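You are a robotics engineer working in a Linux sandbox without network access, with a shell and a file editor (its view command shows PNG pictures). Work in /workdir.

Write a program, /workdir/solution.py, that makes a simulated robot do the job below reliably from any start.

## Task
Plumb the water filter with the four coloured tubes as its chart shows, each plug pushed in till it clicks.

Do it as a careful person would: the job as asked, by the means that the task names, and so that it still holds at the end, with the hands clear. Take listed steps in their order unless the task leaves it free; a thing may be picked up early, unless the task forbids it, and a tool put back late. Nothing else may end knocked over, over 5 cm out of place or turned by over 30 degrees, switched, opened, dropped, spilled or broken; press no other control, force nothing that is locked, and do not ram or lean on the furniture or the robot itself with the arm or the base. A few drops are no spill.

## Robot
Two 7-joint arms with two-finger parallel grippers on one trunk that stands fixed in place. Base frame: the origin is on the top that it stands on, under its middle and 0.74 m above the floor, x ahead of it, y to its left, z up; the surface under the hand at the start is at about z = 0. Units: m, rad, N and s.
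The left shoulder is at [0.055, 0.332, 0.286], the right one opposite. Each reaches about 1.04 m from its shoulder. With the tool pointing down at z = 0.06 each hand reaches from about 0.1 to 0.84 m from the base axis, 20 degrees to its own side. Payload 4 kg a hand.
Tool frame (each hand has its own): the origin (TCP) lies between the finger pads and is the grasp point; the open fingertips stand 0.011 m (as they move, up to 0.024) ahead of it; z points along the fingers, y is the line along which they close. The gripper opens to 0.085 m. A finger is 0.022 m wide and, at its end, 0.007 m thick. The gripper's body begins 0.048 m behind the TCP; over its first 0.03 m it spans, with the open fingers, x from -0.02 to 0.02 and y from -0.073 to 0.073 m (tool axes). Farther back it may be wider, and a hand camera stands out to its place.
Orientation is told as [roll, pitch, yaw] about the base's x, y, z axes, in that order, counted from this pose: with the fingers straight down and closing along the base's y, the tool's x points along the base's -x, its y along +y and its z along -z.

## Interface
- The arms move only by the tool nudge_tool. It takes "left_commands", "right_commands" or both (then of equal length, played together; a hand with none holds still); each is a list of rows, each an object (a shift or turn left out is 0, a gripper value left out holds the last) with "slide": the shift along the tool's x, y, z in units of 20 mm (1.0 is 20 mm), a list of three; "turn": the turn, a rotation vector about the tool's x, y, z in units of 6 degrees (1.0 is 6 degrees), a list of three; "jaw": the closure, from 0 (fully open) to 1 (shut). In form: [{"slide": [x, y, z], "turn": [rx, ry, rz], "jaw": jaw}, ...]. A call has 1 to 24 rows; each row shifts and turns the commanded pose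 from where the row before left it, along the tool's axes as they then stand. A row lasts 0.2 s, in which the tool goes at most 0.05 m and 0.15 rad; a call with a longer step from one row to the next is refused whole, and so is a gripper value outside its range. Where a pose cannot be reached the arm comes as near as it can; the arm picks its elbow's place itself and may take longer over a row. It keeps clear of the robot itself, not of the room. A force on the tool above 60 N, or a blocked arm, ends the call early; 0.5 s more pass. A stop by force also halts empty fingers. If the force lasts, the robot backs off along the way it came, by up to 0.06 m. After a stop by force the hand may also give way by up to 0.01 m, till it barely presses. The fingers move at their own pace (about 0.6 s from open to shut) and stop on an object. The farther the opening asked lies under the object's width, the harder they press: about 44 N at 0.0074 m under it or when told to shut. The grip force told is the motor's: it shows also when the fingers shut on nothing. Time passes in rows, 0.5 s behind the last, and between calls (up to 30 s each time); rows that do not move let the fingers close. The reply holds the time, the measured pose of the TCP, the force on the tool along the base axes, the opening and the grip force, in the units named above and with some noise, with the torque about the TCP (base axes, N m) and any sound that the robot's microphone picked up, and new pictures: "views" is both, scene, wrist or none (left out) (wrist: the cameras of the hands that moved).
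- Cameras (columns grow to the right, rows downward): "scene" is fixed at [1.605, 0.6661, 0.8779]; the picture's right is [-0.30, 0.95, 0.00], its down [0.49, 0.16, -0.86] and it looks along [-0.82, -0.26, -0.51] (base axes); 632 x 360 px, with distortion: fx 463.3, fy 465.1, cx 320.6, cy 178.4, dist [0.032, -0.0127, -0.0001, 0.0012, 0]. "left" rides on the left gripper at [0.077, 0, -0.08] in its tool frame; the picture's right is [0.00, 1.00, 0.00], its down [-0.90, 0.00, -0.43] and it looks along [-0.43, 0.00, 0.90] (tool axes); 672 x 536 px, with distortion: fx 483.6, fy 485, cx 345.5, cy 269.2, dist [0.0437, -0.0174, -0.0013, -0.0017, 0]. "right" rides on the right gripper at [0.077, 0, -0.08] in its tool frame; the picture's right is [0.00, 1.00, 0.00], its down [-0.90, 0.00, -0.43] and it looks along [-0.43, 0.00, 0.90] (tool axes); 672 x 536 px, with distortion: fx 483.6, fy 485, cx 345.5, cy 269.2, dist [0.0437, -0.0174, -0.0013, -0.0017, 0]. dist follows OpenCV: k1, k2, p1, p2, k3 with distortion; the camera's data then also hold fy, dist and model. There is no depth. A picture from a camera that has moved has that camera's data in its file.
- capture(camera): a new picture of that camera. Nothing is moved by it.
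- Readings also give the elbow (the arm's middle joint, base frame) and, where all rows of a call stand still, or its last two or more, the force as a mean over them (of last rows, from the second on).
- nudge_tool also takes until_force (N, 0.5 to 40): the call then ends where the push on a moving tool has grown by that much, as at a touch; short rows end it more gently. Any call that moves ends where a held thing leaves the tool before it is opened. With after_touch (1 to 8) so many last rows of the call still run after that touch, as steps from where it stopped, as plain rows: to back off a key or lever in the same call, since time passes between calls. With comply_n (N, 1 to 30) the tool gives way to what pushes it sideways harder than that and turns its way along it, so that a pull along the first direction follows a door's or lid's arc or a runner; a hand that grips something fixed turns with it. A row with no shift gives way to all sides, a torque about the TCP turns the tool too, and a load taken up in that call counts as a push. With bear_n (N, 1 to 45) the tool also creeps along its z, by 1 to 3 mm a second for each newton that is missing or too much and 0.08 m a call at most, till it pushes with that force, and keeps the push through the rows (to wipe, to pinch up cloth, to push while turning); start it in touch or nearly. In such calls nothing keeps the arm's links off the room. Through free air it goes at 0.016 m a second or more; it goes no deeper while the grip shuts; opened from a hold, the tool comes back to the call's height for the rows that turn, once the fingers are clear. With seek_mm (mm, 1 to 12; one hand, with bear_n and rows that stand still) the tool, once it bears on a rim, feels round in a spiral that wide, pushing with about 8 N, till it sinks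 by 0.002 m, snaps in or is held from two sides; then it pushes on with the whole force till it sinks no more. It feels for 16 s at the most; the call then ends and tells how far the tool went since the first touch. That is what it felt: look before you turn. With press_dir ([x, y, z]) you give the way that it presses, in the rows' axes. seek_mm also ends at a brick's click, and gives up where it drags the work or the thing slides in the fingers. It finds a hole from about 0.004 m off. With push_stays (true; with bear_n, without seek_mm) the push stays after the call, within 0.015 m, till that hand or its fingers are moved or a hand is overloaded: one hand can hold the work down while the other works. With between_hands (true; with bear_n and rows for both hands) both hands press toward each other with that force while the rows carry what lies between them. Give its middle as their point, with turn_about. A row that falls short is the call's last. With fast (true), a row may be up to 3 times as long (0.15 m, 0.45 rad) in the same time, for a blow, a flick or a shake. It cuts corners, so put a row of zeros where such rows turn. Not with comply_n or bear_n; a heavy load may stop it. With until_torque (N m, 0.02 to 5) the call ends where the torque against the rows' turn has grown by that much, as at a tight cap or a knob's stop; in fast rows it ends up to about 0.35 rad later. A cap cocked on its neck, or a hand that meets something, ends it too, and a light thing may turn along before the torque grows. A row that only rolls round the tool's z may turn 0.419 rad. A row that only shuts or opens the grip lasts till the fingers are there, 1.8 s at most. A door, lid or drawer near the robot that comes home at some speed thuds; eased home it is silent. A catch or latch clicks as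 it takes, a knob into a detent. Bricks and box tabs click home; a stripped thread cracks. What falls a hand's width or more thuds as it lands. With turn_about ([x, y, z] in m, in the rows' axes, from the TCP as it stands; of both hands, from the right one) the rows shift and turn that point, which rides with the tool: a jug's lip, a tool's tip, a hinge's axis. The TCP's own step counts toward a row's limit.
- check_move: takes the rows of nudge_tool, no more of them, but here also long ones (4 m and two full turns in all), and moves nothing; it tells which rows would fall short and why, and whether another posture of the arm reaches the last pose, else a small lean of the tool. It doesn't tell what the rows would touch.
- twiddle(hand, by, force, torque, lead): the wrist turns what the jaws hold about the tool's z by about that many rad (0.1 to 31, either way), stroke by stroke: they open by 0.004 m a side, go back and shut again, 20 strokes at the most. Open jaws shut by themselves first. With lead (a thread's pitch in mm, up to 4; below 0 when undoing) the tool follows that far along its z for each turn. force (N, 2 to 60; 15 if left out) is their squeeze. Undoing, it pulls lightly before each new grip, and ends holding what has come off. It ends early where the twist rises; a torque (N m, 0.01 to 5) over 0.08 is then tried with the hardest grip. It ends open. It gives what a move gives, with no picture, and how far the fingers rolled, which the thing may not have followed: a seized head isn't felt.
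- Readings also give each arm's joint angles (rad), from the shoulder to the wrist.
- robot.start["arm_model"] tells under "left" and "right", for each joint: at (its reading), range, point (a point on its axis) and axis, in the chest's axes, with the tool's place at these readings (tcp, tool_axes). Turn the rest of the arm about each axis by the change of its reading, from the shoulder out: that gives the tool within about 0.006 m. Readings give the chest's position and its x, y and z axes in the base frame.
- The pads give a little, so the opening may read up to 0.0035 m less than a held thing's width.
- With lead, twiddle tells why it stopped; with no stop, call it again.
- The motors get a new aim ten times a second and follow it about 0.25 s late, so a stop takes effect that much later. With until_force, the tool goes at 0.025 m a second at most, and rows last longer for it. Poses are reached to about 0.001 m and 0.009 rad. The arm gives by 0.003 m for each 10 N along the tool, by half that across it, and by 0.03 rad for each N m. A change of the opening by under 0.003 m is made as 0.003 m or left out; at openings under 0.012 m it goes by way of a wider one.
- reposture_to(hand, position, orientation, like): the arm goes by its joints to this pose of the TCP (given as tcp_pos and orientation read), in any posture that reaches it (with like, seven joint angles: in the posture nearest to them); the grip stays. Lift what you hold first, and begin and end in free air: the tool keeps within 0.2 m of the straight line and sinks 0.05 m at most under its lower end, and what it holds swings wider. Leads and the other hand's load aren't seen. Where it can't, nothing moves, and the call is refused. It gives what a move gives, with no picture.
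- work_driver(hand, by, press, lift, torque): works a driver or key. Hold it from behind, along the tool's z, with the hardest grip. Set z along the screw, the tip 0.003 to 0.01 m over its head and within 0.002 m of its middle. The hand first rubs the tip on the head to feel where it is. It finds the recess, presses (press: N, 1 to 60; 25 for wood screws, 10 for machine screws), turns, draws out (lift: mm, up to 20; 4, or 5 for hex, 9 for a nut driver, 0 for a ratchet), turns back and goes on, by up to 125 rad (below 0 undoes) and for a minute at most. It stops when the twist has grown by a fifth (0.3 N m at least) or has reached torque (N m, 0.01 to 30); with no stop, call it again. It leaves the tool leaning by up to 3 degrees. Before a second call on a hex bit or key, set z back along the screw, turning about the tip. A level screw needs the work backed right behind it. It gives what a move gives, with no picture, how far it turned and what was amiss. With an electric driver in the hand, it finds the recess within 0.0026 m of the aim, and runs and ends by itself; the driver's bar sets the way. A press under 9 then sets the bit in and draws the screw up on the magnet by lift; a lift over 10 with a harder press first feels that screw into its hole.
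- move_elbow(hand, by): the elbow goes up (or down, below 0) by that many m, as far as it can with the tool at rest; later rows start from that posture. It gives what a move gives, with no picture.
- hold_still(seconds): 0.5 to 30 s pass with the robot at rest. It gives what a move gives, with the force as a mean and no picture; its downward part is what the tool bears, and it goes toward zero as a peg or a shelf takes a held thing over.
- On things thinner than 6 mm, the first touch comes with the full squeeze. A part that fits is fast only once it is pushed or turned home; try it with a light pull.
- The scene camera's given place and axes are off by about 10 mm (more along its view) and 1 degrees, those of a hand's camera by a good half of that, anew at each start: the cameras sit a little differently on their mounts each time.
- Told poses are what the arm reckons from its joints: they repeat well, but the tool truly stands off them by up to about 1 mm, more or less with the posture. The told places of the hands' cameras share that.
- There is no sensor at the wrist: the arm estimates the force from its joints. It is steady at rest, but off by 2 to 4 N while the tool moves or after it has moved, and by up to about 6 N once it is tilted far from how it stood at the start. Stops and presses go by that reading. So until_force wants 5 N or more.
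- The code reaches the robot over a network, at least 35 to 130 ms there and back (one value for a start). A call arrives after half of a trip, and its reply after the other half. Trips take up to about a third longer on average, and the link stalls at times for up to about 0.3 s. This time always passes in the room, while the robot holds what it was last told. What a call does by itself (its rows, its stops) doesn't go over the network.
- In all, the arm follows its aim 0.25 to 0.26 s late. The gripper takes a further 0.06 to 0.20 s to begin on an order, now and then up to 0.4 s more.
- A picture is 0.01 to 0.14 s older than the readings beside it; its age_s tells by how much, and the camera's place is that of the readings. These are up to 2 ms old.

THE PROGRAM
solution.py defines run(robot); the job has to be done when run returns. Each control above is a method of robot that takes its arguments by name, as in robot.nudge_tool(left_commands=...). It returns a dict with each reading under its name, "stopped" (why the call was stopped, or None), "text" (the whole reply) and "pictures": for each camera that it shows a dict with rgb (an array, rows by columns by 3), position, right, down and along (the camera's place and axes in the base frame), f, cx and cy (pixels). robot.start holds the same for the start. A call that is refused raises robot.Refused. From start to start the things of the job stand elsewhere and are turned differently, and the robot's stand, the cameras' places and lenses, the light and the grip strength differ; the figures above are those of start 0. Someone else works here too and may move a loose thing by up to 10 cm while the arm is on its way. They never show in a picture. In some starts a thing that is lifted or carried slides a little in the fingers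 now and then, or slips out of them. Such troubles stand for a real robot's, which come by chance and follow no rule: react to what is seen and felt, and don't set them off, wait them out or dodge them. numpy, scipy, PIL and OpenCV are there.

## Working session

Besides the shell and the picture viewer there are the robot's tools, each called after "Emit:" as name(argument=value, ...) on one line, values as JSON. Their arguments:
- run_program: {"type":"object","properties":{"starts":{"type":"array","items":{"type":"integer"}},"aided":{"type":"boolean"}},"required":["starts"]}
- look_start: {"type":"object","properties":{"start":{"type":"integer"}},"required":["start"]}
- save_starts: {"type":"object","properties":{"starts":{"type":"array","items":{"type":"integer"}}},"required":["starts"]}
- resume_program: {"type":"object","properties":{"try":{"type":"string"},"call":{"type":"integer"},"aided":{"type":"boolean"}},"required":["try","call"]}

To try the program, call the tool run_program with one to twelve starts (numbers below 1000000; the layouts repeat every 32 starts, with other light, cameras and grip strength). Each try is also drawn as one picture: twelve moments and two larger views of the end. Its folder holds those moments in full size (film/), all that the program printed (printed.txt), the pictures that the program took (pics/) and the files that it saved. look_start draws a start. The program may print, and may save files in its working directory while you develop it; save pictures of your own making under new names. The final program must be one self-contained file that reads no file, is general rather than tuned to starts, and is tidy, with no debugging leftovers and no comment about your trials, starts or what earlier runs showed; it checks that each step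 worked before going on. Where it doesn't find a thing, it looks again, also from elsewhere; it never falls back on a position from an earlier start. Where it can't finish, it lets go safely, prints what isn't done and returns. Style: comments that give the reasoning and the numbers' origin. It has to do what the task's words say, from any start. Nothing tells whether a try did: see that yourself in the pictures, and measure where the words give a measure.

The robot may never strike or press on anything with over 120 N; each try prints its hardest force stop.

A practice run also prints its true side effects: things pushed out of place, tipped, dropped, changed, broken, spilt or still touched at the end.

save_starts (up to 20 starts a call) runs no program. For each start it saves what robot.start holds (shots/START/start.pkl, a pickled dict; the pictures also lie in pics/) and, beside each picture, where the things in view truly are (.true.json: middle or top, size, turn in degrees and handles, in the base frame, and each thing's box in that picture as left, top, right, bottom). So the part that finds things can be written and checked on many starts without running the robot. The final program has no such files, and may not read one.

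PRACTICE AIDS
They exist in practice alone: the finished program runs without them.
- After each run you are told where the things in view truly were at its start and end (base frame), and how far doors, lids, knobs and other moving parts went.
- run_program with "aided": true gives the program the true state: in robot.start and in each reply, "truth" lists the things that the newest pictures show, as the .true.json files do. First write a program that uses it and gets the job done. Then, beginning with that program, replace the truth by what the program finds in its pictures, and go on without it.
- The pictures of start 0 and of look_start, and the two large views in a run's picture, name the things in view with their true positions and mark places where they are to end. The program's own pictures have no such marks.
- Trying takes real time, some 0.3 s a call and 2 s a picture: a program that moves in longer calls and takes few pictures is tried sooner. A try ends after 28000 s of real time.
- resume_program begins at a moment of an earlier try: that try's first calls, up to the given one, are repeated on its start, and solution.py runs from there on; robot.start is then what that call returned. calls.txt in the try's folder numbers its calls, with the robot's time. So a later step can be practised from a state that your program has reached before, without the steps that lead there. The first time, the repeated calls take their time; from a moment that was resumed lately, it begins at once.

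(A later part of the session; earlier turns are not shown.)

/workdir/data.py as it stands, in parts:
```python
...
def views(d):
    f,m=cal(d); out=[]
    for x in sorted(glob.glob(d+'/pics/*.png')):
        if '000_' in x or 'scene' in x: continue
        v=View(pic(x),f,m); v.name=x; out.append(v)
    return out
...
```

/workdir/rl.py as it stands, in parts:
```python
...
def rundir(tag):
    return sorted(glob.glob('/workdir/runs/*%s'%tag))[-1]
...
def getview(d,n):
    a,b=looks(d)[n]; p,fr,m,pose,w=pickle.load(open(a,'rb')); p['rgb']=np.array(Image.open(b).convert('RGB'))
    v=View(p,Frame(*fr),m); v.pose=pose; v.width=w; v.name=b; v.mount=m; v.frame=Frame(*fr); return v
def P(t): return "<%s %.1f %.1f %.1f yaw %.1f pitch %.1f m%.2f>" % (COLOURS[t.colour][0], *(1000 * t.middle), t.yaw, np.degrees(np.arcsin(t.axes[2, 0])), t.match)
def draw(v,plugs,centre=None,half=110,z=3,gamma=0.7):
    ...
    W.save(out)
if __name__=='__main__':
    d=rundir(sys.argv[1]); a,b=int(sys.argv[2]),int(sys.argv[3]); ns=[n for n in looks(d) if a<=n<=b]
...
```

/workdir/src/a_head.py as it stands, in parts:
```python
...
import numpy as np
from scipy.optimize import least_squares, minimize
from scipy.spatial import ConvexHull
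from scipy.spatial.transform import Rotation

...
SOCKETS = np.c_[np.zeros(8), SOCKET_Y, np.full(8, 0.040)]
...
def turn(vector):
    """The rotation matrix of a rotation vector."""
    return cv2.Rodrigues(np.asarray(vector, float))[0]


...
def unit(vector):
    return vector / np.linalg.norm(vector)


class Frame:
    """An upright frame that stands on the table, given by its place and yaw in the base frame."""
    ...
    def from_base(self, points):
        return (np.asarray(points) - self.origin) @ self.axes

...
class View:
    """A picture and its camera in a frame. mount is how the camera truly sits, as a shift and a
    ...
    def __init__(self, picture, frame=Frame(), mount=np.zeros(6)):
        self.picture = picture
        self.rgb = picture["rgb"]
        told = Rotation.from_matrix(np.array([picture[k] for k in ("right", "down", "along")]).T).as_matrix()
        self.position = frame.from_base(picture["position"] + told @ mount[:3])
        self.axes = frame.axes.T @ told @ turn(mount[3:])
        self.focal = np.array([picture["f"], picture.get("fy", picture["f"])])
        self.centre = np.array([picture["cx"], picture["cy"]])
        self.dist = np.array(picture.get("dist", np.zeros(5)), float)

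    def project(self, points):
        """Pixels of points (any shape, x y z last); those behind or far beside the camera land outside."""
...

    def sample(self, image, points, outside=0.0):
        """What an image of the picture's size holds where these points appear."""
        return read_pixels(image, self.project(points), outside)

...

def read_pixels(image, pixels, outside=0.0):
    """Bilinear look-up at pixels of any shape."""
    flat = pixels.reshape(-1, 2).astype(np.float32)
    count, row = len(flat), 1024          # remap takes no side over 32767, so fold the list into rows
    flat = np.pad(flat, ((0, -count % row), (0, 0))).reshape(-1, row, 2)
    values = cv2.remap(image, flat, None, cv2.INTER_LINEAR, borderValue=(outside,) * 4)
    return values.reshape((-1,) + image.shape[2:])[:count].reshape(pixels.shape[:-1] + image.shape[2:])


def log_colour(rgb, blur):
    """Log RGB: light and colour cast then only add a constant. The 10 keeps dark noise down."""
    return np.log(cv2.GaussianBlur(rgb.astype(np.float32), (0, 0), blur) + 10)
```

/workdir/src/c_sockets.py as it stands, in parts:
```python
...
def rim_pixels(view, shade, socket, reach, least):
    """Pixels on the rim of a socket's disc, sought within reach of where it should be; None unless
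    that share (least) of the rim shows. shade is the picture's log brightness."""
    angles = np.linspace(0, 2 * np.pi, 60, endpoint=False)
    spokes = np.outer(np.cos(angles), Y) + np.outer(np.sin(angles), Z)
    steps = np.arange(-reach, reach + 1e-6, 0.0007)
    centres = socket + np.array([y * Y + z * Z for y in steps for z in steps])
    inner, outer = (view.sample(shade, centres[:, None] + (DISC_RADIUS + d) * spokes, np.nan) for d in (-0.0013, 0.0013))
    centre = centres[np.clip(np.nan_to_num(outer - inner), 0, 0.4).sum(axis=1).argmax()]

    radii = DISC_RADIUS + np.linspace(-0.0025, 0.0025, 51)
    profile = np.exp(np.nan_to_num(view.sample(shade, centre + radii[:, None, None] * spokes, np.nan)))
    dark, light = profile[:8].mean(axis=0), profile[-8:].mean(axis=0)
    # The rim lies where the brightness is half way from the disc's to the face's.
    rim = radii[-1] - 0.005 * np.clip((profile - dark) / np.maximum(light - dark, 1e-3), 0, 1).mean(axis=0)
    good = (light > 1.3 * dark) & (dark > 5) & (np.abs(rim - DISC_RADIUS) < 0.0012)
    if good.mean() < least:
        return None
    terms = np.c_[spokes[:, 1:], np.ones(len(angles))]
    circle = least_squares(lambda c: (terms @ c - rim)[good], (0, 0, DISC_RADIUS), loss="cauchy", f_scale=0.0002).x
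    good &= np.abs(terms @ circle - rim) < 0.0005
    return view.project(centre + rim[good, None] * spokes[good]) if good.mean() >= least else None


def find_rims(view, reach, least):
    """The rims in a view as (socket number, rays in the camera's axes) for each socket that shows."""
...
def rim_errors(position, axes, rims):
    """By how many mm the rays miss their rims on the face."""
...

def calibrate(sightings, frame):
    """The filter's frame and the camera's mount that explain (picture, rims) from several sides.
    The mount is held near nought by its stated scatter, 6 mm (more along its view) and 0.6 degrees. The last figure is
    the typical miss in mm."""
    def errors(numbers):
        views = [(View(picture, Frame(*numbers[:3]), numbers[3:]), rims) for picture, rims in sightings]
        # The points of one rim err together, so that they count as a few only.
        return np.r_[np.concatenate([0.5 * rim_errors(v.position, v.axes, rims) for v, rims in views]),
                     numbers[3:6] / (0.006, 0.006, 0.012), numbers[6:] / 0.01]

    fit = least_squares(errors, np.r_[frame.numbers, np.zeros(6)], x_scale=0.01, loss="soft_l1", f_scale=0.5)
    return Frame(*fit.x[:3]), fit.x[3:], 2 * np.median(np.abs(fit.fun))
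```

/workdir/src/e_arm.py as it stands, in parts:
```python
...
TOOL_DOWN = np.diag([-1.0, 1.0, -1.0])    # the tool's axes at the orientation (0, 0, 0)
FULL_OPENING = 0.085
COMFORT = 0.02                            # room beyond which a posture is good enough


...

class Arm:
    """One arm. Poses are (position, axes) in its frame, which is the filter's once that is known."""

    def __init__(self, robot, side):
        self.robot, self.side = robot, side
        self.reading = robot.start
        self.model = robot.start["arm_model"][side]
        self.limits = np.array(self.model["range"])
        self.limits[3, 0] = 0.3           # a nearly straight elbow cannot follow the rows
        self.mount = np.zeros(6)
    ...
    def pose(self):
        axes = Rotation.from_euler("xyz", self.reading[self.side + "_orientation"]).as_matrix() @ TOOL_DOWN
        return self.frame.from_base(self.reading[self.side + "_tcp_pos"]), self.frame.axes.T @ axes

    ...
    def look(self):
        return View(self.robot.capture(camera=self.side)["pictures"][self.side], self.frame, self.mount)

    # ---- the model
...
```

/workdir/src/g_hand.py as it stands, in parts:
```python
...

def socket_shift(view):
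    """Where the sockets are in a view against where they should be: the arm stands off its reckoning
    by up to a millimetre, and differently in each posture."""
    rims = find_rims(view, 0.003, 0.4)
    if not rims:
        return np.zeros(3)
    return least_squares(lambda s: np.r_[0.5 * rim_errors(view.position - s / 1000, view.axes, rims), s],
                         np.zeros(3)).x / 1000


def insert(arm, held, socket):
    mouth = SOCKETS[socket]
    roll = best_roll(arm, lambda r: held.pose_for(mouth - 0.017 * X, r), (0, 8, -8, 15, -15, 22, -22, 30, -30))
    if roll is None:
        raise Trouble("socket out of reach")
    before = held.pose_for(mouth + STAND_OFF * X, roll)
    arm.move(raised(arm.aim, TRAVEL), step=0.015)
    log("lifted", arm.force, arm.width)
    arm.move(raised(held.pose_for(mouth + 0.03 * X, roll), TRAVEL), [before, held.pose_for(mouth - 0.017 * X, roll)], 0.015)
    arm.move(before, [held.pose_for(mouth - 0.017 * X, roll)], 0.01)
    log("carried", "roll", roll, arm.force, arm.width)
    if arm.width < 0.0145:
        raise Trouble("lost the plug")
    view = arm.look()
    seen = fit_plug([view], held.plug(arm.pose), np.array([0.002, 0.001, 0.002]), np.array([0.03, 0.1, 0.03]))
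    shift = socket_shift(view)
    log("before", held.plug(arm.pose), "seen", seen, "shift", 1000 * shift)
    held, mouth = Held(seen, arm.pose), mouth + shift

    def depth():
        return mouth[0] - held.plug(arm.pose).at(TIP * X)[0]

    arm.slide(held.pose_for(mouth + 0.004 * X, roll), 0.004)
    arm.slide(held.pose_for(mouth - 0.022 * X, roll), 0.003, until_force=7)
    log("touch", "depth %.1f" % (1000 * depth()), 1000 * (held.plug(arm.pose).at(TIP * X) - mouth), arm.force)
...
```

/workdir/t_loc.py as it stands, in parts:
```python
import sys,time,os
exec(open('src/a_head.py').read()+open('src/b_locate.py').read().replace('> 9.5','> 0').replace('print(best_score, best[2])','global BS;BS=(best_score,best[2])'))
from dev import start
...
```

```bash
cd /workdir && cp -r src src_v1 && python - <<'E'
import re
p='src/a_head.py'; s=open(p).read()
s=s.replace("from scipy.optimize import least_squares, minimize\nfrom scipy.spatial import ConvexHull\n","from scipy.optimize import least_squares\nfrom scipy.spatial import ConvexHull, cKDTree\n")
s=s.replace('''        self.dist = np.array(picture.get("dist", np.zeros(5)), float)
''','''        self.dist = np.array(picture.get("dist", np.zeros(5)), float)
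        self.blind = np.zeros(self.rgb.shape[:2], np.uint8)
''')
old=s[s.index("    def sample(self, image"):s.index("def read_pixels")]
s=s.replace(old,'''    def sample(self, image, points):
        """What an image of the picture's size holds where these points appear; NaN beside it."""
        return read_pixels(image, self.project(points))

    def cover(self, corners):
        """Marks the part of the picture that a solid hides."""
        cv2.fillConvexPoly(self.blind, cv2.convexHull(self.project(corners).astype(np.int32)), 1)

    @functools.cached_property
    def tints(self):
        return tint_maps(self)


''')
s=s.replace("def read_pixels(image, pixels, outside=0.0):","def read_pixels(image, pixels):").replace("borderValue=(outside,) * 4)","borderValue=(np.nan,) * 4)")
s=s.replace('''    flat = pixels.reshape(-1, 2).astype(np.float32)
    count, row = len(flat), 1024          # remap takes no side over 32767, so fold the list into rows
    flat = np.pad(flat, ((0, -count % row), (0, 0))).reshape(-1, row, 2)
''','''    flat = pixels.reshape(-1, 2).astype(np.float32)
    count, row = len(flat), 1024          # remap takes no side over 32767, so fold the list into rows
    flat = np.pad(flat, ((0, row - count % row), (0, 0))).reshape(-1, row, 2)
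''')
open(p,'w').write(s)
for p in('src/b_locate.py','src/c_sockets.py'):
    s=open(p).read(); s=s.replace(", np.nan)",")"); open(p,'w').write(s)
p='src/c_sockets.py'; s=open(p).read()
s=s[:s.index("def calibrate")]+'''def socket_shift(view):
    """Where the sockets are in a view against where they should be: the arm stands off its reckoning
    by up to a millimetre, and differently in each posture."""
    rims = find_rims(view, 0.003, 0.4)
    if not rims:
        return np.zeros(3)
    return least_squares(lambda s: np.r_[0.5 * rim_errors(view.position - s / 1000, view.axes, rims), s],
                         np.zeros(3)).x / 1000


def finger_column(view, point):
    """The picture's column about which the fingers are symmetric, in the rows of a point between them."""
    column, row = view.project(point).astype(int)
    slopes = np.diff(log_colour(view.rgb, 1.0)[row - 12:row + 12].mean(axis=2), axis=1)
    mirrored = sum(np.convolve(slope, slope) for slope in slopes)[2 * column - 120:2 * column + 120]
    return column - 60 + (mirrored.argmin() + 1) / 2


def calibrate(sightings, frame):
    """The filter's frame, the camera's mount and the typical miss (mm) that explain sightings from
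    several sides: (picture, rims, a point between the fingers in the base frame, its column).
    The mount is held near nought by its stated scatter: 6 mm, more along the view, and 0.6 degrees."""
    def errors(numbers):
        placed, mount = Frame(*numbers[:3]), numbers[3:]
        parts = [mount / (0.006, 0.006, 0.012, 0.01, 0.01, 0.01)]
        for picture, rims, point, column in sightings:
            view = View(picture, placed, mount)
            # The points of one rim err together, so that they count as a few only.
            parts += [0.5 * rim_errors(view.position, view.axes, rims), view.project(placed.from_base(point))[:1] - column]
        return np.concatenate(parts)

    fit = least_squares(errors, np.r_[frame.numbers, np.zeros(6)], x_scale=0.01, loss="soft_l1", f_scale=0.5)
    return Frame(*fit.x[:3]), fit.x[3:], 2 * np.median(np.abs(fit.fun))
'''
open(p,'w').write(s)
E
cat > src/d_plugs.py <<'E'


# ---------------------------------------------------------------- plugs in pictures

# A plug along its axis, from the middle of its eight-sided body: (from, to, radius there, radius there).
BODY = (-0.012, 0.012, 0.00866, 0.00866)
COLLAR = (-0.020, -0.012, 0.005, 0.006)
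TUBE_END = (-0.028, -0.020, 0.003, 0.003)
TIP, STEM_RADIUS = 0.029, 0.00315       # the white stem
LYING = 0.008                           # the axis' height on the table: half the body's 16 mm across flats
FACING = turn(np.pi * Z)                # the axes of a plug that points at the face
TABLE = np.mgrid[0.01:0.27:0.005, -0.28:0.34:0.005, 0:1].reshape(3, -1).T


def ramp(values, low, high):
    return np.clip((values - low) / (high - low), 0, 1)


def tint_maps(view):
    """How surely each pixel shows each tube's colour, and how surely white; NaN behind the fingers.
    Log colour ratios are taken against the table's, which cancels light and cast; each ramp is
    centred half way from the table to its colour."""
    image = log_colour(view.rgb, 0.8)
    image[view.blind > 0] = np.nan
    table = view.sample(image, TABLE)
    image -= np.nanmedian(table if np.isfinite(table).sum() > 100 else image.reshape(-1, 3), axis=0)
    redder, less_blue = image[..., 0] - image[..., 1], image[..., 1] - image[..., 2]
    colours = np.dstack([ramp(redder, 0.2, 0.5),
                         ramp(less_blue - 1.5 * redder + 0.3 * image.mean(axis=2), 0.25, 0.55) * ramp(redder, -0.42, -0.25),
                         ramp(-redder, 0.25, 0.5) * ramp(less_blue - redder, 0.15, 0.45),
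                         ramp(-less_blue, 0.45, 0.7)])
    return colours, ramp(-redder - less_blue, 0.2, 0.35) * (1 - colours.max(axis=2))


def own_and_others(view, colour):
    """Where a tube's colour shows, and where other tubes do, which may hide it."""
    colours = view.tints[0]
    return np.ascontiguousarray(colours[..., colour]), np.delete(colours, colour, axis=2).max(axis=2)


def mean_seen(samples):
    """The mean over the views (the first axis) that see each place."""
    return np.nansum(samples, axis=0) / np.maximum(np.isfinite(samples).sum(axis=0), 1)


class Plug:
    """A plug: the number of its colour, the middle of its body, and axes with x toward its tip."""

    def __init__(self, colour, middle, axes, match=0.0):
        self.colour, self.middle, self.axes, self.match = colour, middle, axes, match

    def at(self, local):
        return self.middle + np.asarray(local) @ self.axes.T

    @property
    def yaw(self):
        """The hand's yaw that goes with the plug; nought when it points at the face."""
        return np.arctan2(-self.axes[1, 0], -self.axes[0, 0])


def axes_along(way):
    """Axes with x along a way and y level."""
    across = unit(np.cross(Z, way))
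    return np.c_[unit(way), across, np.cross(unit(way), across)]


def spots(along, across):
    return np.array([(a, side * b, 0) for a in along for b in across for side in (1, -1)]) / 1000


def match_plugs(views, colour, places):
    """The level plugs of a colour that show at some places, best match first. A plug is a wide patch
    of colour with its tube behind it and its stem ahead; what another tube hides counts half."""
    headings = np.array([turn(a * Z) for a in np.radians(np.arange(0, 360, 7.5))])
    own, others = zip(*[own_and_others(view, colour) for view in views])
    shown = [a + 0.5 * b for a, b in zip(own, others)]
    stem = [view.tints[1] + 0.5 * b for view, b in zip(views, others)]

    def share(images, pattern):
        points = places[:, None, None] + pattern @ headings.transpose(0, 2, 1)
        return mean_seen([view.sample(image, points) for view, image in zip(views, images)]).mean(axis=-1)

    beside = np.vstack([spots((18, 23), (0, 5)), spots((-20, -26), (8,)), spots((-8, 8), (12,))])
    match = (0.4 * share(shown, spots((-10, -5, 0, 5, 10), (2, 6.5))) + 0.25 * share(shown, spots((-16, -22, -28), (1,)))
             + 0.35 * share(stem, spots((19, 22, 25), (1,))) - 0.5 * share(own, beside))
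    # One view alone tells no height; then the table is the likeliest.
    match -= 0.5 * np.abs(places[:, 2:] - LYING)
    found = []
    while match.size and match.max() > 0.55:
        place, heading = np.unravel_index(match.argmax(), match.shape)
        found.append(Plug(colour, places[place], headings[heading], match.max()))
        match[np.linalg.norm((places - places[place]) * (1, 1, 0.5), axis=1) < 0.015] = 0
    return found


def outside(view, plug, part, pixels):
    """By how many pixels these lie outside the outline of a part of a plug."""
    angles = (np.arange(8) + 0.5) * np.pi / 4 if part is BODY else np.arange(16) * np.pi / 8
    corners = np.vstack([np.c_[np.full(len(angles), end), radius * np.cos(angles), radius * np.sin(angles)]
                         for end, radius in zip(part[:2], part[2:])])
    sides = ConvexHull(view.project(plug.at(corners)), qhull_options="QJ").equations
    return (pixels @ sides[:, :2].T + sides[:, 2]).max(axis=1)


def outline_band(view, plug, soft):
    """The pixels round a plug's outline, on a grid of 0.6 mm: how much of its colour each shows, how
    far it counts, and the blur in pixels. soft is that blur in mm."""
    scale = view.focal[0] / np.linalg.norm(plug.middle - view.position) / 1000
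    blur = soft * scale + 1
    pixels = view.project(plug.middle) + scale * np.mgrid[-30:30:0.6, -30:30:0.6].reshape(2, -1).T
    edge = np.minimum(outside(view, plug, BODY, pixels), outside(view, plug, COLLAR, pixels))
    # Where the tube leaves the plug its course is unknown, so only a short piece of it counts.
    onward = outside(view, plug, (-0.05, -0.03, 0.005, 0.004), pixels)
    pixels = pixels[(np.abs(edge) < 2 * blur + scale) & ((onward > 0) | (edge < 0))]
    own, others = own_and_others(view, plug.colour)
    seen = read_pixels(cv2.GaussianBlur(np.nan_to_num(own), (0, 0), blur / 2.5), pixels)
    return pixels, np.nan_to_num(seen), np.nan_to_num(1 - read_pixels(others, pixels)), blur


def fit_plug(views, guess, shift, spin):
    """Lays the plug's outline over its colour in some views. shift (m) and spin (rad) are how far it may
    be from the guess along and about the guess's axes. A seventh number widens the outline by some
    pixels, as colours bleed. The match is the share of the outline that fits in the worst view."""
    def placed(numbers):
        return Plug(guess.colour, guess.at(numbers[:3] * shift), guess.axes @ turn(numbers[3:6] * spin))

    def misfits(numbers):
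        plug = placed(numbers)
        for view, (pixels, seen, weight, blur) in zip(views, bands):
            edge = np.min([outside(view, plug, part, pixels) for part in (BODY, COLLAR, TUBE_END)], axis=0)
            yield weight * (ramp(0.5 * numbers[6] - edge, -blur, blur) - seen)

    def errors(numbers):
        # Neighbouring pixels err together: the 0.6 makes a whole outline count as four edges good to 0.3 mm.
        misfit = np.concatenate(list(misfits(numbers)))
        return np.r_[0.6 * misfit / (1 + (misfit / 0.4) ** 2) ** 0.25, numbers]

    numbers = np.zeros(7)
    for soft in (1.5, 0.4):
        bands = [outline_band(view, placed(numbers), soft) for view in views]
        numbers = least_squares(errors, numbers, ftol=1e-3, max_nfev=20).x
    plug = placed(numbers)
    plug.match = min((np.mean(np.abs(misfit[band[2] > 0.5]) < 0.4) for misfit, band in zip(misfits(numbers), bands)
                      if np.sum(band[2] > 0.5) > 300), default=0.0)
    return plug


def plug_edges():
    """Short pieces (both ends) of a plug's edges that show from behind and above, between the fingers."""
    def corner(along, radius, degrees):
        return np.array([along, radius * np.cos(np.radians(degrees)), radius * np.sin(np.radians(degrees))])

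    back, front, radius = BODY[:3]
    edges = [(corner(front, radius, a), corner(front, radius, a + 45)) for a in (22.5, 67.5, 112.5)]
    edges += [(corner(back, radius, a), corner(back, radius, a + 45)) for a in (22.5, 67.5, 112.5, 202.5, 292.5)]
    edges += [(corner(back, radius, a), corner(front, radius, a)) for a in (67.5, 112.5)]
    edges += [(corner(TIP, STEM_RADIUS, a), corner(TIP, STEM_RADIUS, a + 30)) for a in (45, 75, 105)]
    return np.array([(a + share * (b - a), a + (share + 0.01) * (b - a))
                     for a, b in edges for share in np.arange(0.15, 0.9, 0.14)])


def fit_edges(view, guess, shift, spin):
    """Like fit_plug, for a plug in the hand: the fingers hide its outline there, but its facets show.
    A shrinking random search lays their edges on steps of colour; the match is the mean step."""
    image = log_colour(view.rgb, 0.9)
    pieces = plug_edges()
    along = np.diff(view.project(guess.at(pieces)), axis=1)[:, 0]
    across = 1.3 * along[:, ::-1] * (1, -1) / np.linalg.norm(along, axis=1, keepdims=True)
    random, best = np.random.default_rng(0), np.zeros(6)
    for spread, count in ((1.0, 4000), (0.4, 1200), (0.15, 600), (0.06, 300)):
        trials = np.vstack([best, best + spread * random.normal(size=(count, 6))])
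        turned = pieces[:, 0] @ Rotation.from_rotvec(trials[:, 3:] * spin).as_matrix().transpose(0, 2, 1)
        pixels = view.project(guess.at(turned + trials[:, None, :3] * shift))
        steps = np.linalg.norm(read_pixels(image, pixels + across) - read_pixels(image, pixels - across), axis=2)
        scores = np.sqrt(np.nan_to_num(steps)).mean(axis=1) - 0.004 * (trials ** 2).sum(axis=1)
        best = trials[scores.argmax()]
    return Plug(guess.colour, guess.at(best[:3] * shift), guess.axes @ turn(best[3:] * spin), scores.max())


# ---------------------------------------------------------------- the tubes in space

CELL = np.array([0.0015, 0.0015, 0.003])
HOME = 0.0105                           # how far before the face the middle of a plug is once it has clicked


def plug_at_socket(colour, socket, out=0.0):
    return Plug(colour, SOCKETS[socket] + (HOME + out) * X, FACING)


class Scene:
    """The tubes before the face as a cloud of coloured points: of a grid over the table, those points
    stay that show a tube in every view that sees them, and mostly the same one."""

    def __init__(self, views):
        self.views = []
        self.points = np.mgrid[0.002:0.34:CELL[0], -0.40:0.38:CELL[1], 0.002:0.066:CELL[2]].reshape(3, -1).T
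        self.add(*views)

    def add(self, *views):
        for view in views:
            self.views.append(view)
            self.points = self.points[~(view.sample(view.tints[0].max(axis=2), self.points) < 0.5)]
        shares = mean_seen([view.sample(view.tints[0], self.points) for view in self.views])
        kept = shares.max(axis=1) > 0.55
        self.points, self.colours = self.points[kept], shares[kept].argmax(axis=1)

    def cloud(self, colour):
        return cKDTree(self.points[self.colours == colour])

    def colour_in(self, socket):
        """The colour of the plug that is in a socket, however deep, or None."""
        body = SOCKETS[socket] + spots((14, 17, 20), (2, 5))
        shares = mean_seen([view.sample(view.tints[0], body) for view in self.views]).mean(axis=0)
        return int(shares.argmax()) if shares.max() > 0.65 else None

    def loose_plugs(self, colour):
        """The plugs of a colour that are in no socket, best match first. A plug's body fills a
        ball of 8 mm, which a tube does by half at most."""
        cloud = self.cloud(colour)
        filled = cloud.query_ball_point(cloud.data, 0.008, return_length=True) * CELL.prod() / (4.19 * 0.008 ** 3)
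        places = cloud.data[filled > 0.6]
        for socket in range(len(SOCKETS)):
            if self.colour_in(socket) == colour:
                places = places[np.linalg.norm((places - SOCKETS[socket]) * (0.6, 1, 0.7), axis=1) > 0.025]
        return match_plugs(self.views, colour, places[::len(places) // 1500 + 1])

    def views_of(self, plug):
        """The two views nearest to a plug among those that show it."""
        shown = [view for view in self.views if np.isfinite(view.sample(view.tints[1], plug.at(spots((-20, 12), (8,))))).all()]
        return sorted(shown, key=lambda view: np.linalg.norm(view.position - plug.middle))[:2]

    def trace(self, plug):
        """Places on a plug's tube, 6 mm apart and told like plugs, as far as it can be followed. Where
        another tube hides it, it is taken to go straight on."""
        cloud = self.cloud(plug.colour)
        path, way, hidden = [plug.at(COLLAR[0] * X)], -plug.axes[:, 0], 0
        while hidden < 5 and len(path) < 45:
            ahead = path[-1] + 0.006 * way
            near = cloud.data[cloud.query_ball_point(ahead, 0.007)]
            hidden = hidden + 1 if len(near) < 8 else 0
            if not hidden:
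                off = near.mean(axis=0) - ahead
                ahead += off - (off @ way) * way
            way = unit(way + unit(ahead - path[-1]) * (1, 1, 0.5))
            path.append(ahead)
        path = path[:len(path) - hidden]
        return [Plug(plug.colour, here, axes_along(before - after)) for before, here, after in zip(path, path[2:], path[4:])]
E
cat > t_scene.py <<'E'
from rl import *
def show(scene,plugs=(),paths=(),k=2200):
    im=np.full((int(.34*k),int(.78*k),3),225,np.uint8)
    px=lambda p:np.stack([(p[...,1]+.40)*k,p[...,0]*k],-1).astype(np.int32)
    o=np.argsort(scene.points[:,2]); q=px(scene.points[o]); base=np.array([(255,0,0),(230,200,0),(0,170,0),(40,80,255)])[scene.colours[o]]
    c=(base*(1-scene.points[o,2:]*9)).astype(np.uint8)
    for dx in range(4):
        for dy in range(4): im[np.clip(q[:,1]+dx-2,0,im.shape[0]-1),np.clip(q[:,0]+dy-2,0,im.shape[1]-1)]=c
    for p in plugs:
        cv2.polylines(im,[px(p.at(np.array([(-12,8,0),(12,8,0),(29,0,0),(12,-8,0),(-12,-8,0)])/1000))],True,(255,0,255),1)
        cv2.putText(im,'%.2f z%d'%(p.match,1000*p.middle[2]),tuple(px(p.middle)+(22,0)),0,.5,(0,0,0),1)
    for path in paths:
        for h in path: cv2.circle(im,tuple(px(h.middle)),1,(255,255,255),-1)
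    return im
if __name__=='__main__':
    d=rundir(sys.argv[1]); ims=[]
    for a in sys.argv[2:]:
        t=time.time(); sc=Scene([getview(d,int(n)) for n in a.split(',')]); t1=time.time()
        pl=[p for c in range(4) for p in sc.loose_plugs(c)]; t2=time.time()
        print(a,len(sc.points),[sc.colour_in(s) for s in range(8)],'%.1f %.1f'%(t1-t,t2-t1)); ims.append(show(sc,pl,[sc.trace(p) for p in pl],1200))
    ims+=[ims[0]*0]*(len(ims)%2)
    Image.fromarray(np.vstack([np.hstack(ims[i:i+2]) for i in range(0,len(ims),2)])).save('v/a.png')
E
python - <<'E'
p='/workdir/rl.py'; s=open(p).read()
s=s.replace("v.frame=Frame(*fr); return v","v.frame=Frame(*fr); cover_fingers(v,pose,w); return v").replace("COLOURS[t.colour][0], *(1000 * t.middle), t.yaw,","COLOURS[t.colour][0], *(1000 * t.middle), np.degrees(t.yaw),")
open(p,'w').write(s)
p='/workdir/src/e_arm.py'; s=open(p).read()
s=s.replace('''FULL_OPENING = 0.085
''','''FULL_OPENING = 0.085
FINGERTIP = 0.024                         # how far the nearly shut fingers reach past the TCP
''')
s=s.replace('''class Arm:
    """One arm.''','''def cover_fingers(view, pose, width):
    """Marks the fingers in a hand's view: wedges 22 mm wide, which draw back by 13 mm as they open."""
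    tip = FINGERTIP - 0.013 * (width / FULL_OPENING) ** 2 + 0.001
    for side in (1, -1):
        wedge = [(x, side * (width / 2 + y), z) for x in (-0.012, 0.012)
                 for y, z in ((-0.0007, tip), (0.011, tip), (-0.0007, -0.04), (0.04, -0.04))]
        view.cover(pose[0] + wedge @ pose[1].T)


class Arm:
    """One arm.''')
s=s.replace('''        return View(self.robot.capture(camera=self.side)["pictures"][self.side], self.frame, self.mount)
''','''        view = View(self.robot.capture(camera=self.side)["pictures"][self.side], self.frame, self.mount)
        cover_fingers(view, self.pose, self.width)
        return view
''')
open(p,'w').write(s)
E
mv src/g_hand.py src/h_job.py /tmp/; python t_scene.py 013_start8 30,32 92,94 178,180 237,239
```

```text
30,32 90967 [None, None, None, None, None, None, None, None] 0.7 1.9
92,94 91801 [None, None, None, None, None, None, 3, 3] 0.6 1.6
178,180 101578 [0, 1, None, None, None, None, 3, 3] 0.6 1.3
237,239 97690 [0, 1, 2, 0, None, None, 3, 3] 0.6 1.1
```

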